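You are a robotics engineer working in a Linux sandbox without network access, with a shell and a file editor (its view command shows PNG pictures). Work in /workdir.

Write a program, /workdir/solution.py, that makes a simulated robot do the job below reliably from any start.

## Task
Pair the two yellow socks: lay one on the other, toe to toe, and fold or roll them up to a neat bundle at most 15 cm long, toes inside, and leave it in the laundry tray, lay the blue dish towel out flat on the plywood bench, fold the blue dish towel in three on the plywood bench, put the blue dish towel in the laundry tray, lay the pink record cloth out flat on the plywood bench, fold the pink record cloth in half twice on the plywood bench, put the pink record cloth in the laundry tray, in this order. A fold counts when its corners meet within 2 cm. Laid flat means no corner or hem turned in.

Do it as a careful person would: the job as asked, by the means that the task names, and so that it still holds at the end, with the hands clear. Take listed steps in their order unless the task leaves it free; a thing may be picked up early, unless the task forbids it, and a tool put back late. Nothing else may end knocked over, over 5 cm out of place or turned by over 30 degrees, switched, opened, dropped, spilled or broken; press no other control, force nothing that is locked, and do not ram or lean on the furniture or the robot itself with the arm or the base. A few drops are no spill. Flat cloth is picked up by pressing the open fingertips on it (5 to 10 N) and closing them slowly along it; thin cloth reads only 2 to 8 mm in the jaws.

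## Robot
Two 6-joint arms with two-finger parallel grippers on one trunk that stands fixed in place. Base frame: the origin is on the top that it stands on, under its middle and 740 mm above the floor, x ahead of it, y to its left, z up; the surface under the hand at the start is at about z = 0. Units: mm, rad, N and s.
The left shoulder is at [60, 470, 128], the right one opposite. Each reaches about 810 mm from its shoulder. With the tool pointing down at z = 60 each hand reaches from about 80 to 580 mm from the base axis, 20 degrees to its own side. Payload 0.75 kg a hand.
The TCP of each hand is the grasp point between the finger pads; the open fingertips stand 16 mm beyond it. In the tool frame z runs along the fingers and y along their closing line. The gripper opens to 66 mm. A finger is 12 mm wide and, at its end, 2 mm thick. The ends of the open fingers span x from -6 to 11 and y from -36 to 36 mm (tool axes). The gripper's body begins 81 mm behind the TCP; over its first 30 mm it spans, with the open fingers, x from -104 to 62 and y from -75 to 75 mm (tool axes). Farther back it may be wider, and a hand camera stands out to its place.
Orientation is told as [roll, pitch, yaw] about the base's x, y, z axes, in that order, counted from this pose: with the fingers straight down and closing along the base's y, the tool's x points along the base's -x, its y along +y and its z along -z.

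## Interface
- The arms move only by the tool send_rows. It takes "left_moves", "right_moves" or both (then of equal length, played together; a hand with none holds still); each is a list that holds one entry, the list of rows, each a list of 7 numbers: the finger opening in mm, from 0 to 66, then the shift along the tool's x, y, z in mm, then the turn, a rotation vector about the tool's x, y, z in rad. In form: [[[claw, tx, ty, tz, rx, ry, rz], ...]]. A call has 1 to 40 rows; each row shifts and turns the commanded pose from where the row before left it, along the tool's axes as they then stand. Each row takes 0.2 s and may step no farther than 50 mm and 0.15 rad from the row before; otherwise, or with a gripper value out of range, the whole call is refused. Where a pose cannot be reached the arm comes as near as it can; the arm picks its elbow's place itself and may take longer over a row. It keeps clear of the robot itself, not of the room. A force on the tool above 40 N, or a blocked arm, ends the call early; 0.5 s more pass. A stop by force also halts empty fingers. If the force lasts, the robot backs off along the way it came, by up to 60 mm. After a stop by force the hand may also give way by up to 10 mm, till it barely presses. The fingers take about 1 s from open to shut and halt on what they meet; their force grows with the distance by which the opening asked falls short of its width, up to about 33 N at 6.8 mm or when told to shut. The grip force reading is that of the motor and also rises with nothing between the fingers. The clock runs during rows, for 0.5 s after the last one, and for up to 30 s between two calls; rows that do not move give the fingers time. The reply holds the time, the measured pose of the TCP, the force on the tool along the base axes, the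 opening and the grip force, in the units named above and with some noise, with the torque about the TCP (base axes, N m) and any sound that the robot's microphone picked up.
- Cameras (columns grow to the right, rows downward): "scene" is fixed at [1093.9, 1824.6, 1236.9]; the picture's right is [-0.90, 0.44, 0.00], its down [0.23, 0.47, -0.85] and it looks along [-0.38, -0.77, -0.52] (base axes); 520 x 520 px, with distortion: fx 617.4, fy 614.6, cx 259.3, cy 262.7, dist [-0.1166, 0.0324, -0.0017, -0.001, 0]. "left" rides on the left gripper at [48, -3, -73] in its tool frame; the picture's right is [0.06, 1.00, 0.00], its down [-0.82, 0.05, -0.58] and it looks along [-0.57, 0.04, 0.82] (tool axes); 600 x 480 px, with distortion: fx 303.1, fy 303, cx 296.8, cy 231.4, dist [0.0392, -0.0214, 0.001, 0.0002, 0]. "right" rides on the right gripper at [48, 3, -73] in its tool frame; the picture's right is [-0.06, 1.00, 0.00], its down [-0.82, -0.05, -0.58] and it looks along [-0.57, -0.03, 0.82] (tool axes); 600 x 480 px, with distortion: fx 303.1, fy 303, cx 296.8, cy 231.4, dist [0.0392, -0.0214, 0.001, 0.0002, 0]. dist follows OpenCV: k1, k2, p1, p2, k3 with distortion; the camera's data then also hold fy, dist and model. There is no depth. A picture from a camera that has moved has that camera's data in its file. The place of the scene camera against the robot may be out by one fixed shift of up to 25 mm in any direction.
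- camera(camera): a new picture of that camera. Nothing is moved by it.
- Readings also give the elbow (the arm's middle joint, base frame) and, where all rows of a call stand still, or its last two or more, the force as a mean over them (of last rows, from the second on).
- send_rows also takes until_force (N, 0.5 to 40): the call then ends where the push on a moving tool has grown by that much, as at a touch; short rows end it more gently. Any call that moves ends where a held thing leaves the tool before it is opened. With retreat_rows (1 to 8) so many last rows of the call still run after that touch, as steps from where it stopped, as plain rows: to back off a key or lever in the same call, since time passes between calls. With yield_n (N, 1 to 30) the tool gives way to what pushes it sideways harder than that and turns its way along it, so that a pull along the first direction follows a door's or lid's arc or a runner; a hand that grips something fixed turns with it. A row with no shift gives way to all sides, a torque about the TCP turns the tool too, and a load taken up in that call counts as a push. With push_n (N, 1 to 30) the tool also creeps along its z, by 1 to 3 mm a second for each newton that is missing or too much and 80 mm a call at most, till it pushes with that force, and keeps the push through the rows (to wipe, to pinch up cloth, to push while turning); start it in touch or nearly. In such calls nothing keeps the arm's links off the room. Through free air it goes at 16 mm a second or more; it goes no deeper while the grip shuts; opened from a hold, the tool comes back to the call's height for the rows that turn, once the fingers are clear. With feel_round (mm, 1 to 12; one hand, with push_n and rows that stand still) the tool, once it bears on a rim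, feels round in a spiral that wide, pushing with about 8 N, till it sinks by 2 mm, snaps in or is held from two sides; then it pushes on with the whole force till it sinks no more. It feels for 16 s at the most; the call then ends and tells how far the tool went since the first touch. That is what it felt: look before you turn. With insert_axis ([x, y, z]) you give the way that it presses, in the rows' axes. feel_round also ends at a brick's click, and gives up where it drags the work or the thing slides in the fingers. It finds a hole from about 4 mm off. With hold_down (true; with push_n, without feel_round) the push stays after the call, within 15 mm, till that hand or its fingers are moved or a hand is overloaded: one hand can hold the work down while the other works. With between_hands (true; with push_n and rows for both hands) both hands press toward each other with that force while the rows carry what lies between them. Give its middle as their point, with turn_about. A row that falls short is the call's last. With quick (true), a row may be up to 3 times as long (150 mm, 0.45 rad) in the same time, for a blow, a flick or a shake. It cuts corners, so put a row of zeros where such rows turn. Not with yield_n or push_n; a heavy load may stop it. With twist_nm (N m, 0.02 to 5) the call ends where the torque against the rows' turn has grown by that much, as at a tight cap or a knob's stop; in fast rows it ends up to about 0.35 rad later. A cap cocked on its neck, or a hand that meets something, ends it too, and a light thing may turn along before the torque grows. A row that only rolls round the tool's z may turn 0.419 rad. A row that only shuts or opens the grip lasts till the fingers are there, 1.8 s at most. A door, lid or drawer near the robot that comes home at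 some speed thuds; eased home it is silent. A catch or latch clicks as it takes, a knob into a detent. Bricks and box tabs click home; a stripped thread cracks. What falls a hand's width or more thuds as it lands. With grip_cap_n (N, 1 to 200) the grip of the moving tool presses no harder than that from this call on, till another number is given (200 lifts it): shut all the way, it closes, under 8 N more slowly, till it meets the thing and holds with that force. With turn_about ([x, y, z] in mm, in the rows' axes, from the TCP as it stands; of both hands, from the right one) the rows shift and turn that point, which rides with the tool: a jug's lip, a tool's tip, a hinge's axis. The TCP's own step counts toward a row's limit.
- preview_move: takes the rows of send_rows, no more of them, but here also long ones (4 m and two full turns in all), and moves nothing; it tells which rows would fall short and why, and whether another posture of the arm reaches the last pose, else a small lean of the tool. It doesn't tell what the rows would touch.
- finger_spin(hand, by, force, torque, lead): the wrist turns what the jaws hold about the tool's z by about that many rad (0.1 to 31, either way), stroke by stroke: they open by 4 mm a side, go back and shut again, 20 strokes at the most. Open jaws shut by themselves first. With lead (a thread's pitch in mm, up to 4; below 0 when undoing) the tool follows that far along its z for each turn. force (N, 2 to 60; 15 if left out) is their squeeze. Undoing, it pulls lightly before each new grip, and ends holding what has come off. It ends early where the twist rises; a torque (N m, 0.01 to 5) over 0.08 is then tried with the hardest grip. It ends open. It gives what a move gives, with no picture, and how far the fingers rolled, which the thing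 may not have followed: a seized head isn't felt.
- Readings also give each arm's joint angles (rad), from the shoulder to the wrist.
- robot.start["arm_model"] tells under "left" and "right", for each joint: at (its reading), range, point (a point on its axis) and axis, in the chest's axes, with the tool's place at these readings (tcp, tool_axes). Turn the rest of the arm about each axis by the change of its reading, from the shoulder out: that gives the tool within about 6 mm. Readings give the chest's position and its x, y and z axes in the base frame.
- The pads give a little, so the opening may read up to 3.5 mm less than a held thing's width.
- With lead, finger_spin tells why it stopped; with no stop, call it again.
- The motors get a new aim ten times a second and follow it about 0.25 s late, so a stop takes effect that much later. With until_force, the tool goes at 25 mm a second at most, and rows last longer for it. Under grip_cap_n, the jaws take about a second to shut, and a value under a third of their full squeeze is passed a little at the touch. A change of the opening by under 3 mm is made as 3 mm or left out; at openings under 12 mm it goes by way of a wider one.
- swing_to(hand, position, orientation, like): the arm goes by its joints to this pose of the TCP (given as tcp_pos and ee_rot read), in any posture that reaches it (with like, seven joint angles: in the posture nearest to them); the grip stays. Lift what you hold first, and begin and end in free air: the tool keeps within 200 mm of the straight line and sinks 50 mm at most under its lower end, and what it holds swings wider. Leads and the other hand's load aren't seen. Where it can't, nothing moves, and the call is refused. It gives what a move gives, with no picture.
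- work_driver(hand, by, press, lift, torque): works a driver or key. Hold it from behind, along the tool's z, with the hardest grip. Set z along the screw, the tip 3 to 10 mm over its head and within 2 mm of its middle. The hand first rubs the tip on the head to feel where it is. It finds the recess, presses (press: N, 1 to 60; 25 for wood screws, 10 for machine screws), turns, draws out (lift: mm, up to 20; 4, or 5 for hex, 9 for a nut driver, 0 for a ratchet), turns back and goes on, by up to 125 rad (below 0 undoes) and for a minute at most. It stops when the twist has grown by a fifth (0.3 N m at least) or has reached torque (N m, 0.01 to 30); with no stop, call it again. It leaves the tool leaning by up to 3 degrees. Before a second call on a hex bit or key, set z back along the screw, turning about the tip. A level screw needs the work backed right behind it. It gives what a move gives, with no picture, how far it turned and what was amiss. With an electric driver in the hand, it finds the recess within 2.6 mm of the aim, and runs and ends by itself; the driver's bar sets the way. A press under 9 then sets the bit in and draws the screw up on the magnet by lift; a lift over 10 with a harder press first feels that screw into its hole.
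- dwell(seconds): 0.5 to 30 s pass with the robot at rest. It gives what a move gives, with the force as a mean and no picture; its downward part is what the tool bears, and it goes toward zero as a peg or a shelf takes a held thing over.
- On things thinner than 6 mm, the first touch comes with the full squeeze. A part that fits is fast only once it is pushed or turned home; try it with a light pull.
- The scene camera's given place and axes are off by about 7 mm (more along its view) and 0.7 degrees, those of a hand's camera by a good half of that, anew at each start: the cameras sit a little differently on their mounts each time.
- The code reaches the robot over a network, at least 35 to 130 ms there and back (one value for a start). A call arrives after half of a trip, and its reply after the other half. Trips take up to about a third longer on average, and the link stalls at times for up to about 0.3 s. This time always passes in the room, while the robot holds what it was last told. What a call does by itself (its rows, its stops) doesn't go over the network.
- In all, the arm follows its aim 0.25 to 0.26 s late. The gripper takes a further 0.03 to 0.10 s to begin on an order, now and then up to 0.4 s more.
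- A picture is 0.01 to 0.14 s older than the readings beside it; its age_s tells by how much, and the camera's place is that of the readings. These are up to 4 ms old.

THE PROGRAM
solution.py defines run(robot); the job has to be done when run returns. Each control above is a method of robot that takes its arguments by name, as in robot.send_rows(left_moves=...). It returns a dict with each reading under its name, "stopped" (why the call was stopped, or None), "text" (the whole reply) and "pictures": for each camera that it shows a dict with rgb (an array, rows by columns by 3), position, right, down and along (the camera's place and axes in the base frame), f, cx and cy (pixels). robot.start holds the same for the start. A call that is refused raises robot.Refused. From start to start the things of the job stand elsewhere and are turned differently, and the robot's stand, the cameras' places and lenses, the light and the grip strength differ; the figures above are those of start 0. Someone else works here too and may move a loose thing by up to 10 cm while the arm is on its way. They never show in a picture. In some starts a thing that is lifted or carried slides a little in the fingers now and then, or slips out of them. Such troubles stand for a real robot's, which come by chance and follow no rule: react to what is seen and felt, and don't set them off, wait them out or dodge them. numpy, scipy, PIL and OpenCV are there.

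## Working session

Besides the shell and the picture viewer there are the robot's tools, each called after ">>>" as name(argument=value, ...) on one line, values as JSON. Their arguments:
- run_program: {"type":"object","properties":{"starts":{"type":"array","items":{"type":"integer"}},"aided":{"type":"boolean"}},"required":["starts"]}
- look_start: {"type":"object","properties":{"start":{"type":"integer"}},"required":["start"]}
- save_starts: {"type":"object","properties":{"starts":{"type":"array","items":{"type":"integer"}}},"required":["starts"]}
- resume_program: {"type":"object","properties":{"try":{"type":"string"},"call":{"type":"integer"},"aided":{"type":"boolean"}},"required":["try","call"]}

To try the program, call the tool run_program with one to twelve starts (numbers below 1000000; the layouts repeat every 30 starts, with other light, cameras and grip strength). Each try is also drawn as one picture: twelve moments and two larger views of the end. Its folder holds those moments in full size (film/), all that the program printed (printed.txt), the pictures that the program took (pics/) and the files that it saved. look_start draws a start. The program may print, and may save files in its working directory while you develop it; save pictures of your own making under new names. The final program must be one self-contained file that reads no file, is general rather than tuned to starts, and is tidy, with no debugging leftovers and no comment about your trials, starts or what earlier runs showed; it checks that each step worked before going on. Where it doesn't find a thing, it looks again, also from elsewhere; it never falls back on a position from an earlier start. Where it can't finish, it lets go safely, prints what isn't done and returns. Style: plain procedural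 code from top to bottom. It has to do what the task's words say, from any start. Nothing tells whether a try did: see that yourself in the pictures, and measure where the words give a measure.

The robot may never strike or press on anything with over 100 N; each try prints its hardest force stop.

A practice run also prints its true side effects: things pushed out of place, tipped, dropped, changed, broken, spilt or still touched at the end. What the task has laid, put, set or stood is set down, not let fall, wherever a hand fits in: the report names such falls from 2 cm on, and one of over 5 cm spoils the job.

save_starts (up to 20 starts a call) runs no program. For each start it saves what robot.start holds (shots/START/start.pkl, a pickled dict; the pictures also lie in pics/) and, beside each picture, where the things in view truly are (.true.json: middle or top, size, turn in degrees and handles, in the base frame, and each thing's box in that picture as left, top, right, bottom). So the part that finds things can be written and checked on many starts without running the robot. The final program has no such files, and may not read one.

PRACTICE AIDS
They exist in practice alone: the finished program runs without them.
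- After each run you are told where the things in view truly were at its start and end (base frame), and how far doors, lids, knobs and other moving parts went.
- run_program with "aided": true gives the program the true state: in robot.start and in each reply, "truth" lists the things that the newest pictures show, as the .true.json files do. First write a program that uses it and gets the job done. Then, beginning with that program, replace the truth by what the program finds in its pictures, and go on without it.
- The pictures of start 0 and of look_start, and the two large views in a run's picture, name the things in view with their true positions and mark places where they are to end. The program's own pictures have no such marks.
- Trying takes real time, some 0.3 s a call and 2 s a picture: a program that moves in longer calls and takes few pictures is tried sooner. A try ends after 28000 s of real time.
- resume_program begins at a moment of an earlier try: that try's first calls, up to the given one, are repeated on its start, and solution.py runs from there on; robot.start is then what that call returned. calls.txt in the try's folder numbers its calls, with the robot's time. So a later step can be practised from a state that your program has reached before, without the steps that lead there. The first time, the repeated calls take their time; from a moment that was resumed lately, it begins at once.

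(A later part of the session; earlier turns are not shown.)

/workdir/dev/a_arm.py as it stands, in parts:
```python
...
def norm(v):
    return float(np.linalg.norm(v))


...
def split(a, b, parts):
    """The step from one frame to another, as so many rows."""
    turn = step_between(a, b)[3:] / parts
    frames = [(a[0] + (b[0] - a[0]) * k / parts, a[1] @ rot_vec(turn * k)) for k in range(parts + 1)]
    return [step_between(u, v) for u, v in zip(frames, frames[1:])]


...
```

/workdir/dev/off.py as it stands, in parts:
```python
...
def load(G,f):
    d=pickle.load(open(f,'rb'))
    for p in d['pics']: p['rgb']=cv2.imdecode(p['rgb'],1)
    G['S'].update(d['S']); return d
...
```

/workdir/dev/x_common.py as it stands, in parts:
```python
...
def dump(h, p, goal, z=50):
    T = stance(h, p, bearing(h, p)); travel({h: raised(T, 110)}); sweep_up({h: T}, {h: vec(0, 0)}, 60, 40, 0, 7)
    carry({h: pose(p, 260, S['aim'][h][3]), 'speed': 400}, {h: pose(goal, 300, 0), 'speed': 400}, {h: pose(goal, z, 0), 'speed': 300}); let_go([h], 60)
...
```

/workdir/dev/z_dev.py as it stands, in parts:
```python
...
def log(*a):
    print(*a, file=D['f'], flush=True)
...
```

View /workdir/pics/v.png

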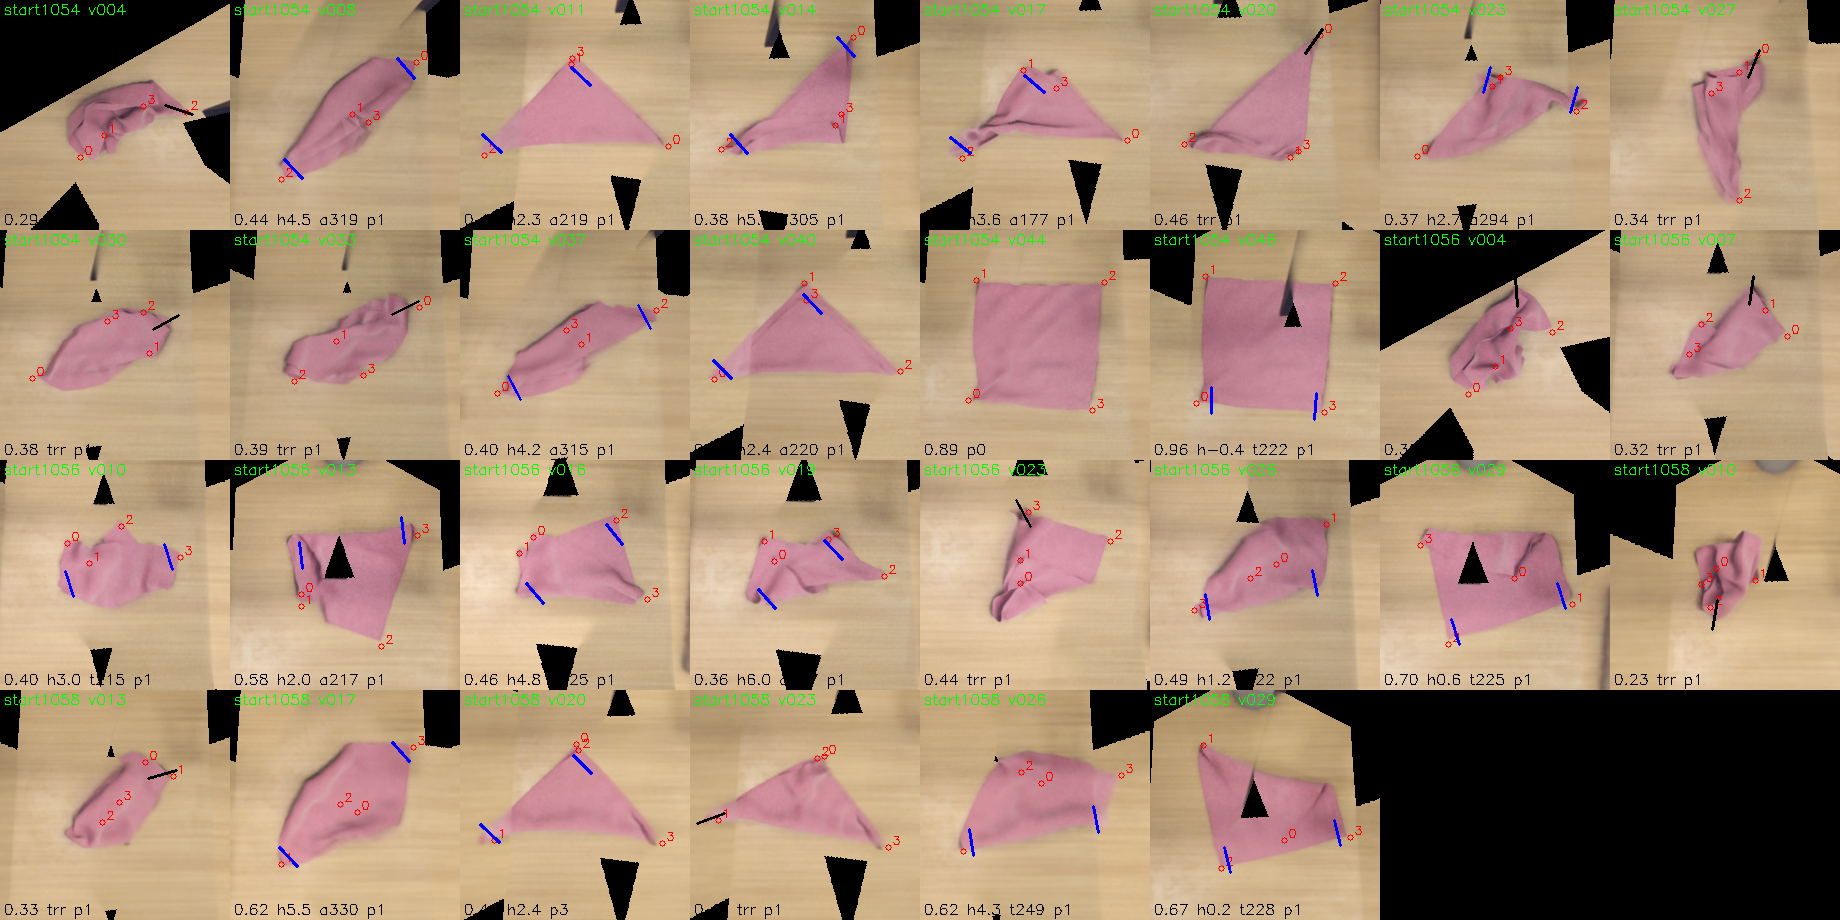

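```bash
cd /workdir/dev; cat > tr6.py <<'E'
"""tr6.py RUNS: flatten transitions by kind of hold"""
import re,glob,sys,numpy as np,ast,pickle,collections
def cs(l):
    m=re.search(r'view (\d+) t (\S+) (\[\[.*?\]\]) open (\S+) top (\S+)',l); return np.array(ast.literal_eval(m.group(3))),float(m.group(2)),int(m.group(1))
steps=[]
for R in sys.argv[1:]:
  for d in sorted(glob.glob('/workdir/runs/%s_start*'%R)):
    try: L=[l for l in open(d+'/log.txt') if l.startswith('RES')]
    except OSError: continue
    ep=[]
    def close():
        global ep
        for k,s in enumerate(ep[:-1]):
            s['next']=ep[k+1]['share']; s['dt']=ep[k+1]['t']-s['t']; s['nc']=ep[k+1]['c']
            f=[e for e in ep[k+1:] if e['share']>0.85]; s['togo']=(f[0]['t']-s['t']) if f else ep[-1]['t']-s['t']+100
            steps.append(s)
        ep=[]
    for l in L:
        w=l.split()
        if w[1]=='flatten':
            if w[2]=='0': close()
            try: c,t,v=cs(l)
            except Exception: continue
            ep.append(dict(d=d,share=float(w[4]),c=c,t=t,v=v,kind=None,k=int(w[2]),pin=0))
        elif ep:
            s=ep[-1]; nums=[np.array([float(x) for x in q.split(',')]) for q in re.findall(r'array\(\[([^\]]*)\]\)',l)]
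            if w[1]=='hold' and nums: s.update(kind='hold',cost=float(w[2]),g=nums[:4])
            if w[1]=='doubled': s['dbl']=w[2]=='True'
            if w[1]=='trail': s.update(kind='trail',g=nums[:2])
            if w[1]=='lay': s['lay']=w[2]; s['gap']=float(w[3])
            if w[1]=='pinch': s['pin']+=1
            if w[1] in('skew','fold'): close()
    close()
for s in steps:
    f=glob.glob(s['d']+'/v%03d*.pkl'%s['v'])
    s['col']=None
pickle.dump(steps,open('/tmp/steps.pkl','wb')); print(len(steps))
E
ls ../runs | cut -c1-3 | uniq | tail -12 | tr '\n' ' '; python3 tr6.py 036 037 038 039 040 041 042 043 044; cat > tr7.py <<'E'
import pickle,numpy as np,collections,re
S=pickle.load(open('/tmp/steps.pkl','rb'))
# colour by the largest diagonal seen in the episode's directory and time
by=collections.defaultdict(list)
for s in S: by[s['d']].append(s)
for d,v in by.items():
    big=max(np.linalg.norm(a-b) for s in v for c in (s['c'],s['nc']) for a in c for b in c)>410
    for s in v: s['col']='B' if big else 'P'
def tri(c): return min(np.linalg.norm((c[0]-c[2])[:2]),np.linalg.norm((c[1]-c[3])[:2]))<60 and max(np.linalg.norm((c[0]-c[2])[:2]),np.linalg.norm((c[1]-c[3])[:2]))>280
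G=collections.defaultdict(list)
for s in S:
    if s['share']>0.85 or not s['kind']: continue
    sh='<.38' if s['share']<0.38 else '<.55' if s['share']<0.55 else '<.85'
    if s['kind']=='trail': key='trail'
    else:
        g=s['g']; span=np.linalg.norm(g[0]-g[2]); full=259 if s['col']=='P' else 274
        key='diag' if span>(265 if s['col']=='P' else 385) else 'long' if span>265 else 'hem' if span>195 else 'short'
    s['key']=key
    G[s['col'],sh,key].append(s)
for k in sorted(G):
    v=G[k]; print(k,len(v),'next %.2f'%np.mean([s['next'] for s in v]),'>.6: %.2f'%np.mean([s['next']>.6 for s in v]),'togo %.0f'%np.mean([s['togo'] for s in v]),'dt %.0f'%np.mean([s['dt'] for s in v]))
print('triangles')
for s in S:
    if s['col']=='P' and s['kind']=='hold' and 0.42<s['share']<0.58 and tri(s['c']):
        c=s['c']; i=0 if np.linalg.norm((c[0]-c[2])[:2])<60 else 1; a,b=c[i],c[i+2]
        g=s['g']; k=min((0,2),key=lambda k:np.linalg.norm(g[k]-a[:2])); at,w=g[k],g[k+1]; ax=(a+b)[:2]/2-(c[1-i]+c[3-i])[:2]/2; ax/=np.linalg.norm(ax)
        if np.linalg.norm(at-a[:2])>110: continue
        up,lo=(a,b) if a[2]>b[2] else (b,a); p=at-22*w; n=np.array([-ax[1],ax[0]])
        print(s['d'][14:].replace('_start',':'),s['v'],'dbl' if s.get('dbl') else '   ','way %.1f'%abs(w@ax),'z',up[2],lo[2],'upper-lower %+3.0f %+3.0f'%((up-lo)[:2]@ax,(up-lo)[:2]@n),'pinch to up %2.0f lo %2.0f'%(np.linalg.norm(p-up[:2]),np.linalg.norm(p-lo[:2])),'p',s['pin'],'->',s['next'])
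pickle.dump(S,open('/tmp/steps2.pkl','wb'))
E
python3 tr7.py
```

```text
033 034 035 036 037 038 039 040 041 042 043 044 819
('B', '<.38', 'hem') 2 next 0.64 >.6: 0.50 togo 96 dt 31
('B', '<.38', 'trail') 77 next 0.42 >.6: 0.04 togo 131 dt 28
('B', '<.55', 'diag') 12 next 0.57 >.6: 0.25 togo 145 dt 31
('B', '<.55', 'hem') 21 next 0.72 >.6: 0.67 togo 71 dt 29
('B', '<.55', 'long') 26 next 0.70 >.6: 0.62 togo 82 dt 30
('B', '<.55', 'short') 5 next 0.70 >.6: 0.80 togo 87 dt 36
('B', '<.55', 'trail') 6 next 0.46 >.6: 0.00 togo 105 dt 28
('B', '<.85', 'diag') 1 next 0.60 >.6: 0.00 togo 128 dt 34
('B', '<.85', 'hem') 25 next 0.83 >.6: 0.84 togo 70 dt 31
('B', '<.85', 'long') 31 next 0.83 >.6: 0.84 togo 60 dt 29
('B', '<.85', 'short') 2 next 0.89 >.6: 1.00 togo 63 dt 33
('B', '<.85', 'trail') 2 next 0.41 >.6: 0.00 togo 110 dt 27
('P', '<.38', 'short') 2 next 0.39 >.6: 0.00 togo 147 dt 35
('P', '<.38', 'trail') 103 next 0.41 >.6: 0.03 togo 164 dt 28
('P', '<.55', 'diag') 24 next 0.49 >.6: 0.00 togo 174 dt 30
('P', '<.55', 'hem') 106 next 0.62 >.6: 0.44 togo 107 dt 28
('P', '<.55', 'short') 21 next 0.72 >.6: 0.62 togo 107 dt 32
('P', '<.55', 'trail') 28 next 0.45 >.6: 0.11 togo 156 dt 28
('P', '<.85', 'diag') 6 next 0.49 >.6: 0.00 togo 188 dt 30
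('P', '<.85', 'hem') 84 next 0.84 >.6: 0.83 togo 62 dt 28
('P', '<.85', 'short') 6 next 0.79 >.6: 0.83 togo 123 dt 33
('P', '<.85', 'trail') 4 next 0.50 >.6: 0.25 togo 161 dt 28
triangles
037:150 14     way 0.6 z 9 1 upper-lower -20  -2 pinch to up  7 lo 22 p 3 -> 0.45
037:150 57     way 0.7 z 14 10 upper-lower -35  +9 pinch to up 21 lo 15 p 1 -> 0.86
037:151 54     way 0.1 z 1 1 upper-lower -45 +32 pinch to up 120 lo 76 p 1 -> 0.49
037:151 57     way 0.6 z 1 1 upper-lower  +9 -22 pinch to up 29 lo 28 p 1 -> 0.42
037:152 10     way 0.7 z 14 2 upper-lower -17  -1 pinch to up  7 lo 23 p 1 -> 0.51
037:157 10     way 0.7 z 4 3 upper-lower  +1  -1 pinch to up 23 lo 22 p 3 -> 0.48
037:157 13     way 0.8 z 13 12 upper-lower  -1  +1 pinch to up 18 lo 18 p 1 -> 0.45
037:159 62     way 1.0 z 1 1 upper-lower +17 -43 pinch to up 94 lo 72 p 1 -> 0.63
039:190 19     way 0.5 z 35 1 upper-lower  -7 +41 pinch to up 81 lo 105 p 1 -> 0.47
039:190 22 dbl way 0.6 z 24 1 upper-lower +19 +27 pinch to up 49 lo 19 p 1 -> 0.87
039:196 50     way 0.7 z 1 1 upper-lower +58 +12 pinch to up 19 lo 65 p 1 -> 0.83
039:202 11 dbl way 0.7 z 5 1 upper-lower  +8 +15 pinch to up 39 lo 41 p 3 -> 0.46
039:202 14 dbl way 0.7 z 3 1 upper-lower +15 +16 pinch to up 42 lo 41 p 1 -> 0.34
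041:218 35 dbl way 0.7 z 16 1 upper-lower +42  +6 pinch to up 45 lo 17 p 1 -> 0.81
042:242 36 dbl way 0.7 z 16 10 upper-lower +22  +3 pinch to up 47 lo 26 p 1 -> 0.49
042:242 46     way 0.3 z 7 1 upper-lower +30  -2 pinch to up 74 lo 86 p 1 -> 0.64
042:244 7     way 0.7 z 3 1 upper-lower +38 -30 pinch to up 22 lo 41 p 1 -> 0.99
042:244 30 dbl way 0.5 z 10 2 upper-lower +14 +52 pinch to up 46 lo 34 p 1 -> 0.53
042:247 10 dbl way 0.7 z 19 1 upper-lower  -1 +10 pinch to up 42 lo 40 p 1 -> 0.86
042:252 8     way 0.4 z 3 1 upper-lower -18 -26 pinch to up 80 lo 92 p 1 -> 0.55
042:252 56 dbl way 0.8 z 6 1 upper-lower +39 -16 pinch to up 50 lo 34 p 1 -> 0.51
043:1022 8     way 0.1 z 6 2 upper-lower -25 -50 pinch to up 49 lo 62 p 1 -> 0.75
043:1022 49 dbl way 0.6 z 2 1 upper-lower -38 +40 pinch to up 64 lo 45 p 1 -> 0.79
043:1024 10 dbl way 0.7 z 3 1 upper-lower +34  -0 pinch to up 43 lo 14 p 1 -> 0.53
043:1024 17 dbl way 0.7 z 1 1 upper-lower -45 -19 pinch to up  6 lo 44 p 1 -> 0.91
043:1029 10     way 1.0 z 1 1 upper-lower +11 -20 pinch to up 113 lo 90 p 1 -> 0.72
043:1032 8     way 0.7 z 8 1 upper-lower +19 +29 pinch to up 107 lo 75 p 1 -> 0.8
044:1052 11 dbl way 0.7 z 3 1 upper-lower +49  +7 pinch to up 46 lo 15 p 1 -> 0.52
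044:1052 30 dbl way 1.0 z 9 1 upper-lower -50  -9 pinch to up  2 lo 50 p 1 -> 0.41
044:1054 11 dbl way 0.7 z 11 4 upper-lower -13  +3 pinch to up 34 lo 44 p 1 -> 0.38
044:1054 40 dbl way 0.7 z 21 9 upper-lower -34  -2 pinch to up 18 lo 47 p 1 -> 0.89
044:1056 26     way 0.9 z 2 1 upper-lower +13 +58 pinch to up 81 lo 127 p 1 -> 0.7
044:1058 20 dbl way 0.7 z 10 1 upper-lower -11  -2 pinch to up 33 lo 44 p 3 -> 0.43
```

```bash
cd /workdir/dev; cat > tr8.py <<'E'
import pickle,numpy as np,collections
S=pickle.load(open('/tmp/steps2.pkl','rb')); G=collections.defaultdict(list)
for s in S:
    if s['share']>0.85 or s['kind']!='hold': continue
    g=s['g']; c=s['c']; near=[[j for j in range(4) if np.linalg.norm(g[k]-25*g[k+1]-c[j,:2])<48] for k in (0,2)]
    if near[0] and near[1]:
        adj=any((i-j)%2==1 for i in near[0] for j in near[1]); key=('adj' if adj else 'opp')+('+' if len(near[0])+len(near[1])>2 else '')
    else: key='one'+('+' if len(near[0])+len(near[1])>1 else '') if near[0] or near[1] else 'none'
    G[s['col'],'<.6' if s['share']<0.6 else '<.85',key].append(s)
for k in sorted(G):
    v=G[k]; print(k,len(v),'share %.2f next %.2f'%(np.mean([s['share'] for s in v]),np.mean([s['next'] for s in v])),'>.6: %.2f >.85: %.2f'%(np.mean([s['next']>.6 for s in v]),np.mean([s['next']>.85 for s in v])),'togo %.0f'%np.mean([s['togo'] for s in v]),'cost %.1f'%np.mean([s['cost'] for s in v]))
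print('by cost'); 
for col in 'BP':
  for lo,hi in ((-9,1),(1,2),(2,3),(3,4),(4,5),(5,8)):
    v=[s for s in S if s['col']==col and s['kind']=='hold' and s['share']<0.85 and s['key']!='diag' and lo<=s['cost']<hi]
    if v: print(col,lo,hi,len(v),'share %.2f next %.2f togo %.0f'%tuple(np.mean([s[k] for s in v]) for k in('share','next','togo')))
for col in 'BP':
  for db in (True,False):
    v=[s for s in S if s['col']==col and s['kind']=='hold' and s['share']<0.6 and s['key']!='diag' and s.get('dbl')==db]
    if v: print(col,'dbl',db,len(v),'share %.2f next %.2f togo %.0f'%tuple(np.mean([s[k] for s in v]) for k in('share','next','togo')))
print('nearly flat'); 
for col in 'BP':
  for kind in ('hold',None,'trail'):
    v=[s for s in S if s['col']==col and s['kind']==kind and s['share']>0.85]
    if v: print(col,kind,len(v),'share %.2f next %.2f dt %.0f'%tuple(np.mean([s[k] for s in v]) for k in('share','next','dt')),'next<.85 %.2f'%np.mean([s['next']<.85 for s in v]))
E
python3 tr8.py; cat off.py | head -40
```

```text
('B', '<.6', 'adj') 39 share 0.48 next 0.75 >.6: 0.74 >.85: 0.36 togo 67 cost 2.3
('B', '<.6', 'adj+') 3 share 0.51 next 0.81 >.6: 0.67 >.85: 0.67 togo 39 cost 0.8
('B', '<.6', 'none') 2 share 0.55 next 0.55 >.6: 0.00 >.85: 0.00 togo 137 cost 3.0
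('B', '<.6', 'one') 23 share 0.48 next 0.71 >.6: 0.78 >.85: 0.13 togo 102 cost 2.7
('B', '<.6', 'opp') 13 share 0.46 next 0.55 >.6: 0.08 >.85: 0.00 togo 140 cost 4.7
('B', '<.85', 'adj') 32 share 0.74 next 0.91 >.6: 0.91 >.85: 0.81 togo 48 cost 1.8
('B', '<.85', 'adj+') 1 share 0.71 next 1.02 >.6: 1.00 >.85: 1.00 togo 31 cost 5.1
('B', '<.85', 'one') 6 share 0.68 next 0.71 >.6: 0.83 >.85: 0.00 togo 89 cost 3.6
('B', '<.85', 'opp') 6 share 0.65 next 0.57 >.6: 0.33 >.85: 0.00 togo 94 cost 4.1
('P', '<.6', 'adj') 38 share 0.48 next 0.78 >.6: 0.76 >.85: 0.34 togo 77 cost 2.7
('P', '<.6', 'adj+') 63 share 0.49 next 0.62 >.6: 0.38 >.85: 0.29 togo 115 cost 2.7
('P', '<.6', 'none') 27 share 0.51 next 0.54 >.6: 0.33 >.85: 0.00 togo 128 cost 2.1
('P', '<.6', 'one') 22 share 0.45 next 0.59 >.6: 0.45 >.85: 0.05 togo 105 cost 2.7
('P', '<.6', 'opp') 33 share 0.46 next 0.49 >.6: 0.06 >.85: 0.00 togo 160 cost 4.4
('P', '<.85', 'adj') 50 share 0.75 next 0.97 >.6: 1.00 >.85: 0.90 togo 37 cost 1.5
('P', '<.85', 'adj+') 2 share 0.61 next 0.76 >.6: 0.50 >.85: 0.50 togo 54 cost 1.5
('P', '<.85', 'none') 4 share 0.66 next 0.67 >.6: 1.00 >.85: 0.00 togo 91 cost 3.0
('P', '<.85', 'one') 7 share 0.70 next 0.68 >.6: 0.86 >.85: 0.00 togo 142 cost 3.1
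('P', '<.85', 'opp') 3 share 0.73 next 0.47 >.6: 0.00 >.85: 0.00 togo 200 cost 5.9
by cost
B -9 1 19 share 0.60 next 0.81 togo 70
B 1 2 35 share 0.58 next 0.79 togo 64
B 2 3 18 share 0.55 next 0.79 togo 63
B 3 4 16 share 0.55 next 0.74 togo 83
B 4 5 11 share 0.55 next 0.75 togo 69
B 5 8 11 share 0.59 next 0.63 togo 102
P -9 1 41 share 0.63 next 0.82 togo 59
P 1 2 59 share 0.54 next 0.72 togo 100
P 2 3 51 share 0.53 next 0.67 togo 101
P 3 4 31 share 0.52 next 0.70 togo 96
P 4 5 10 share 0.58 next 0.68 togo 77
P 5 8 23 share 0.52 next 0.61 togo 109
B dbl True 25 share 0.50 next 0.73 togo 88
B dbl False 25 share 0.48 next 0.75 togo 79
P dbl True 77 share 0.51 next 0.60 togo 112
P dbl False 47 share 0.45 next 0.70 togo 89
nearly flat
B hold 59 share 0.96 next 0.99 dt 32 next<.85 0.00
B None 40 share 0.99 next 1.00 dt 21 next<.85 0.00
P hold 51 share 0.95 next 0.96 dt 27 next<.85 0.08
P None 74 share 0.95 next 0.97 dt 21 next<.85 0.01
"""offline helpers: load the parts and saved pictures"""
import pickle,glob,cv2,numpy as np,os
def parts(*names):
    G={'trace_move':lambda*a:0,'trace_snap':lambda*a:0,'log':print,'show':lambda*a,**k:0}
    for n in names: exec(compile(open(f'/workdir/dev/{n}.py').read(),n,'exec'),G)
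    return G
def load(G,f):
    d=pickle.load(open(f,'rb'))
    for p in d['pics']: p['rgb']=cv2.imdecode(p['rgb'],1)
    G['S'].update(d['S']); return d
def tile(ims,k,name='/workdir/pics/v.png',rgb=True):
    h=max(i.shape[0] for i in ims); w=max(i.shape[1] for i in ims); a=[]
    for i in ims:
        c=np.zeros((h,w,3),np.uint8); c[:i.shape[0],:i.shape[1]]=i if i.ndim==3 else i[...,None]; a.append(c)
    while len(a)%k: a.append(a[0]*0)
    im=np.vstack([np.hstack(a[i:i+k]) for i in range(0,len(a),k)]); cv2.imwrite(name,im[...,::-1] if rgb else im)
def mosaic(G,pics,z=2.):
    t=0;w=0
    for p in pics:
        rgb,wt=G['warped'](p,z); t=t+rgb*wt[...,None]; w=w+wt
    return np.ascontiguousarray(np.clip(t/(w[...,None]+1e-12),0,255).astype(np.uint8))
def px(G,p,k=1): 
    q=((np.asarray(p)[...,:2]-G['ORIGIN'])/G['CELL']+0.5)*k-0.5; return np.round(q[...,::-1]).astype(np.int32)
def free(G):
    f=np.full((480,600),255,np.uint8)
    for o in G['FINGER_OUTLINES']: cv2.fillPoly(f,[np.array(o)],0)
    G['S']['free']=dict(left=f,right=f)
```

```bash
cd /workdir/dev; grep -n "RIDGE" old*/*.py | grep -E "RIDGE *=|RIDGE = |, RIDGE =" | cut -c1-140; ls *.py | tr '\n' ' '; echo; for r in 028 029 030 031 032 033 034 035 036 037 038 039; do echo $r $(cat ../runs/${r}_*/log.txt 2>/dev/null | grep "^RES pinch" | awk '{print $3"/"$4"/"$5}' | sort | uniq -c | tr -s ' \n' ' '); done
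```

```text
old10/e_cloth.py:9:NEARLY_FLAT, RIDGE = 0.85, 44.0
old11/e_cloth.py:9:NEARLY_FLAT, RIDGE = 0.85, 44.0
old12/e_cloth.py:9:NEARLY_FLAT, RIDGE = 0.85, 44.0
old13/e_cloth.py:10:NEARLY_FLAT, RIDGE = 0.85, 44.0
old14/e_cloth.py:10:NEARLY_FLAT, RIDGE = 0.85, 44.0
a_arm.py b_cam.py b_cam2.py ba.py base0.py base1.py build.py c_hand.py cal2.py crop.py cu.py cv.py d_see.py dry.py e_cloth.py ed.py f1.py f2.py f3.py f4.py f5.py f_sock.py final.py fl.py ft.py fv.py g_dev.py g_run.py lays.py lq.py lw.py mont.py mos.py off.py old_c_hand.py old_x4_solution.py op.py ov.py ov2.py pk.py qv.py r1.py r2.py r3.py r6.py rv.py seq.py st.py t1.py t10.py t11.py t12.py t13.py t14.py t15.py t16.py t17.py t18.py t19.py t2.py t20.py t21.py t22.py t23.py t24.py t25.py t3.py t4.py t5.py t6.py t7.py t8.py t9.py tips.py tl.py tr6.py tr7.py tr8.py views.py x1.py x10.py x11.py x12.py x13.py x14.py x15.py x16.py x17.py x2.py x3.py x4.py x5.py x6.py x7.py x8.py x9.py x_common.py z_dev.py 
028 18 44.0/11/0.0 6 52/10/0.0 68 52/7/0.0 5 52/7/2.0 2 54/7/2.0 2 54/7/3.5 32 58/7/0.0 31 60/7/0 1 60/7/0.0 7 62/7/2.0 2 64/7/2.0 3 64/7/3.5
029 1 44.0/11/0.0 1 58/7/6.0
030 1 62/7/6.0 1 66.0/7/2.5
031 1 66/7/2.5
032
033
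034
035 1 44.0/11/0.0
036
037 17 44.0/11/0.0 9 52/10/0.0 87 52/7/0.0 5 58/10/0.0 46 58/7/0.0 24 60/7/0 4 60/7/0.0 2 62/7/3.5 11 62/7/6.0
038 1 60/7/0 2 62/7/4.5
039 13 44.0/11/0.0 3 46.0/10/0.0 7 46.0/7/0.0 1 52/10/0.0 34 52/7/0.0 3 58/10/0.0 30 58/7/0.0 48 60/7/0 1 62/10/4.5 17 62/7/4.5
```

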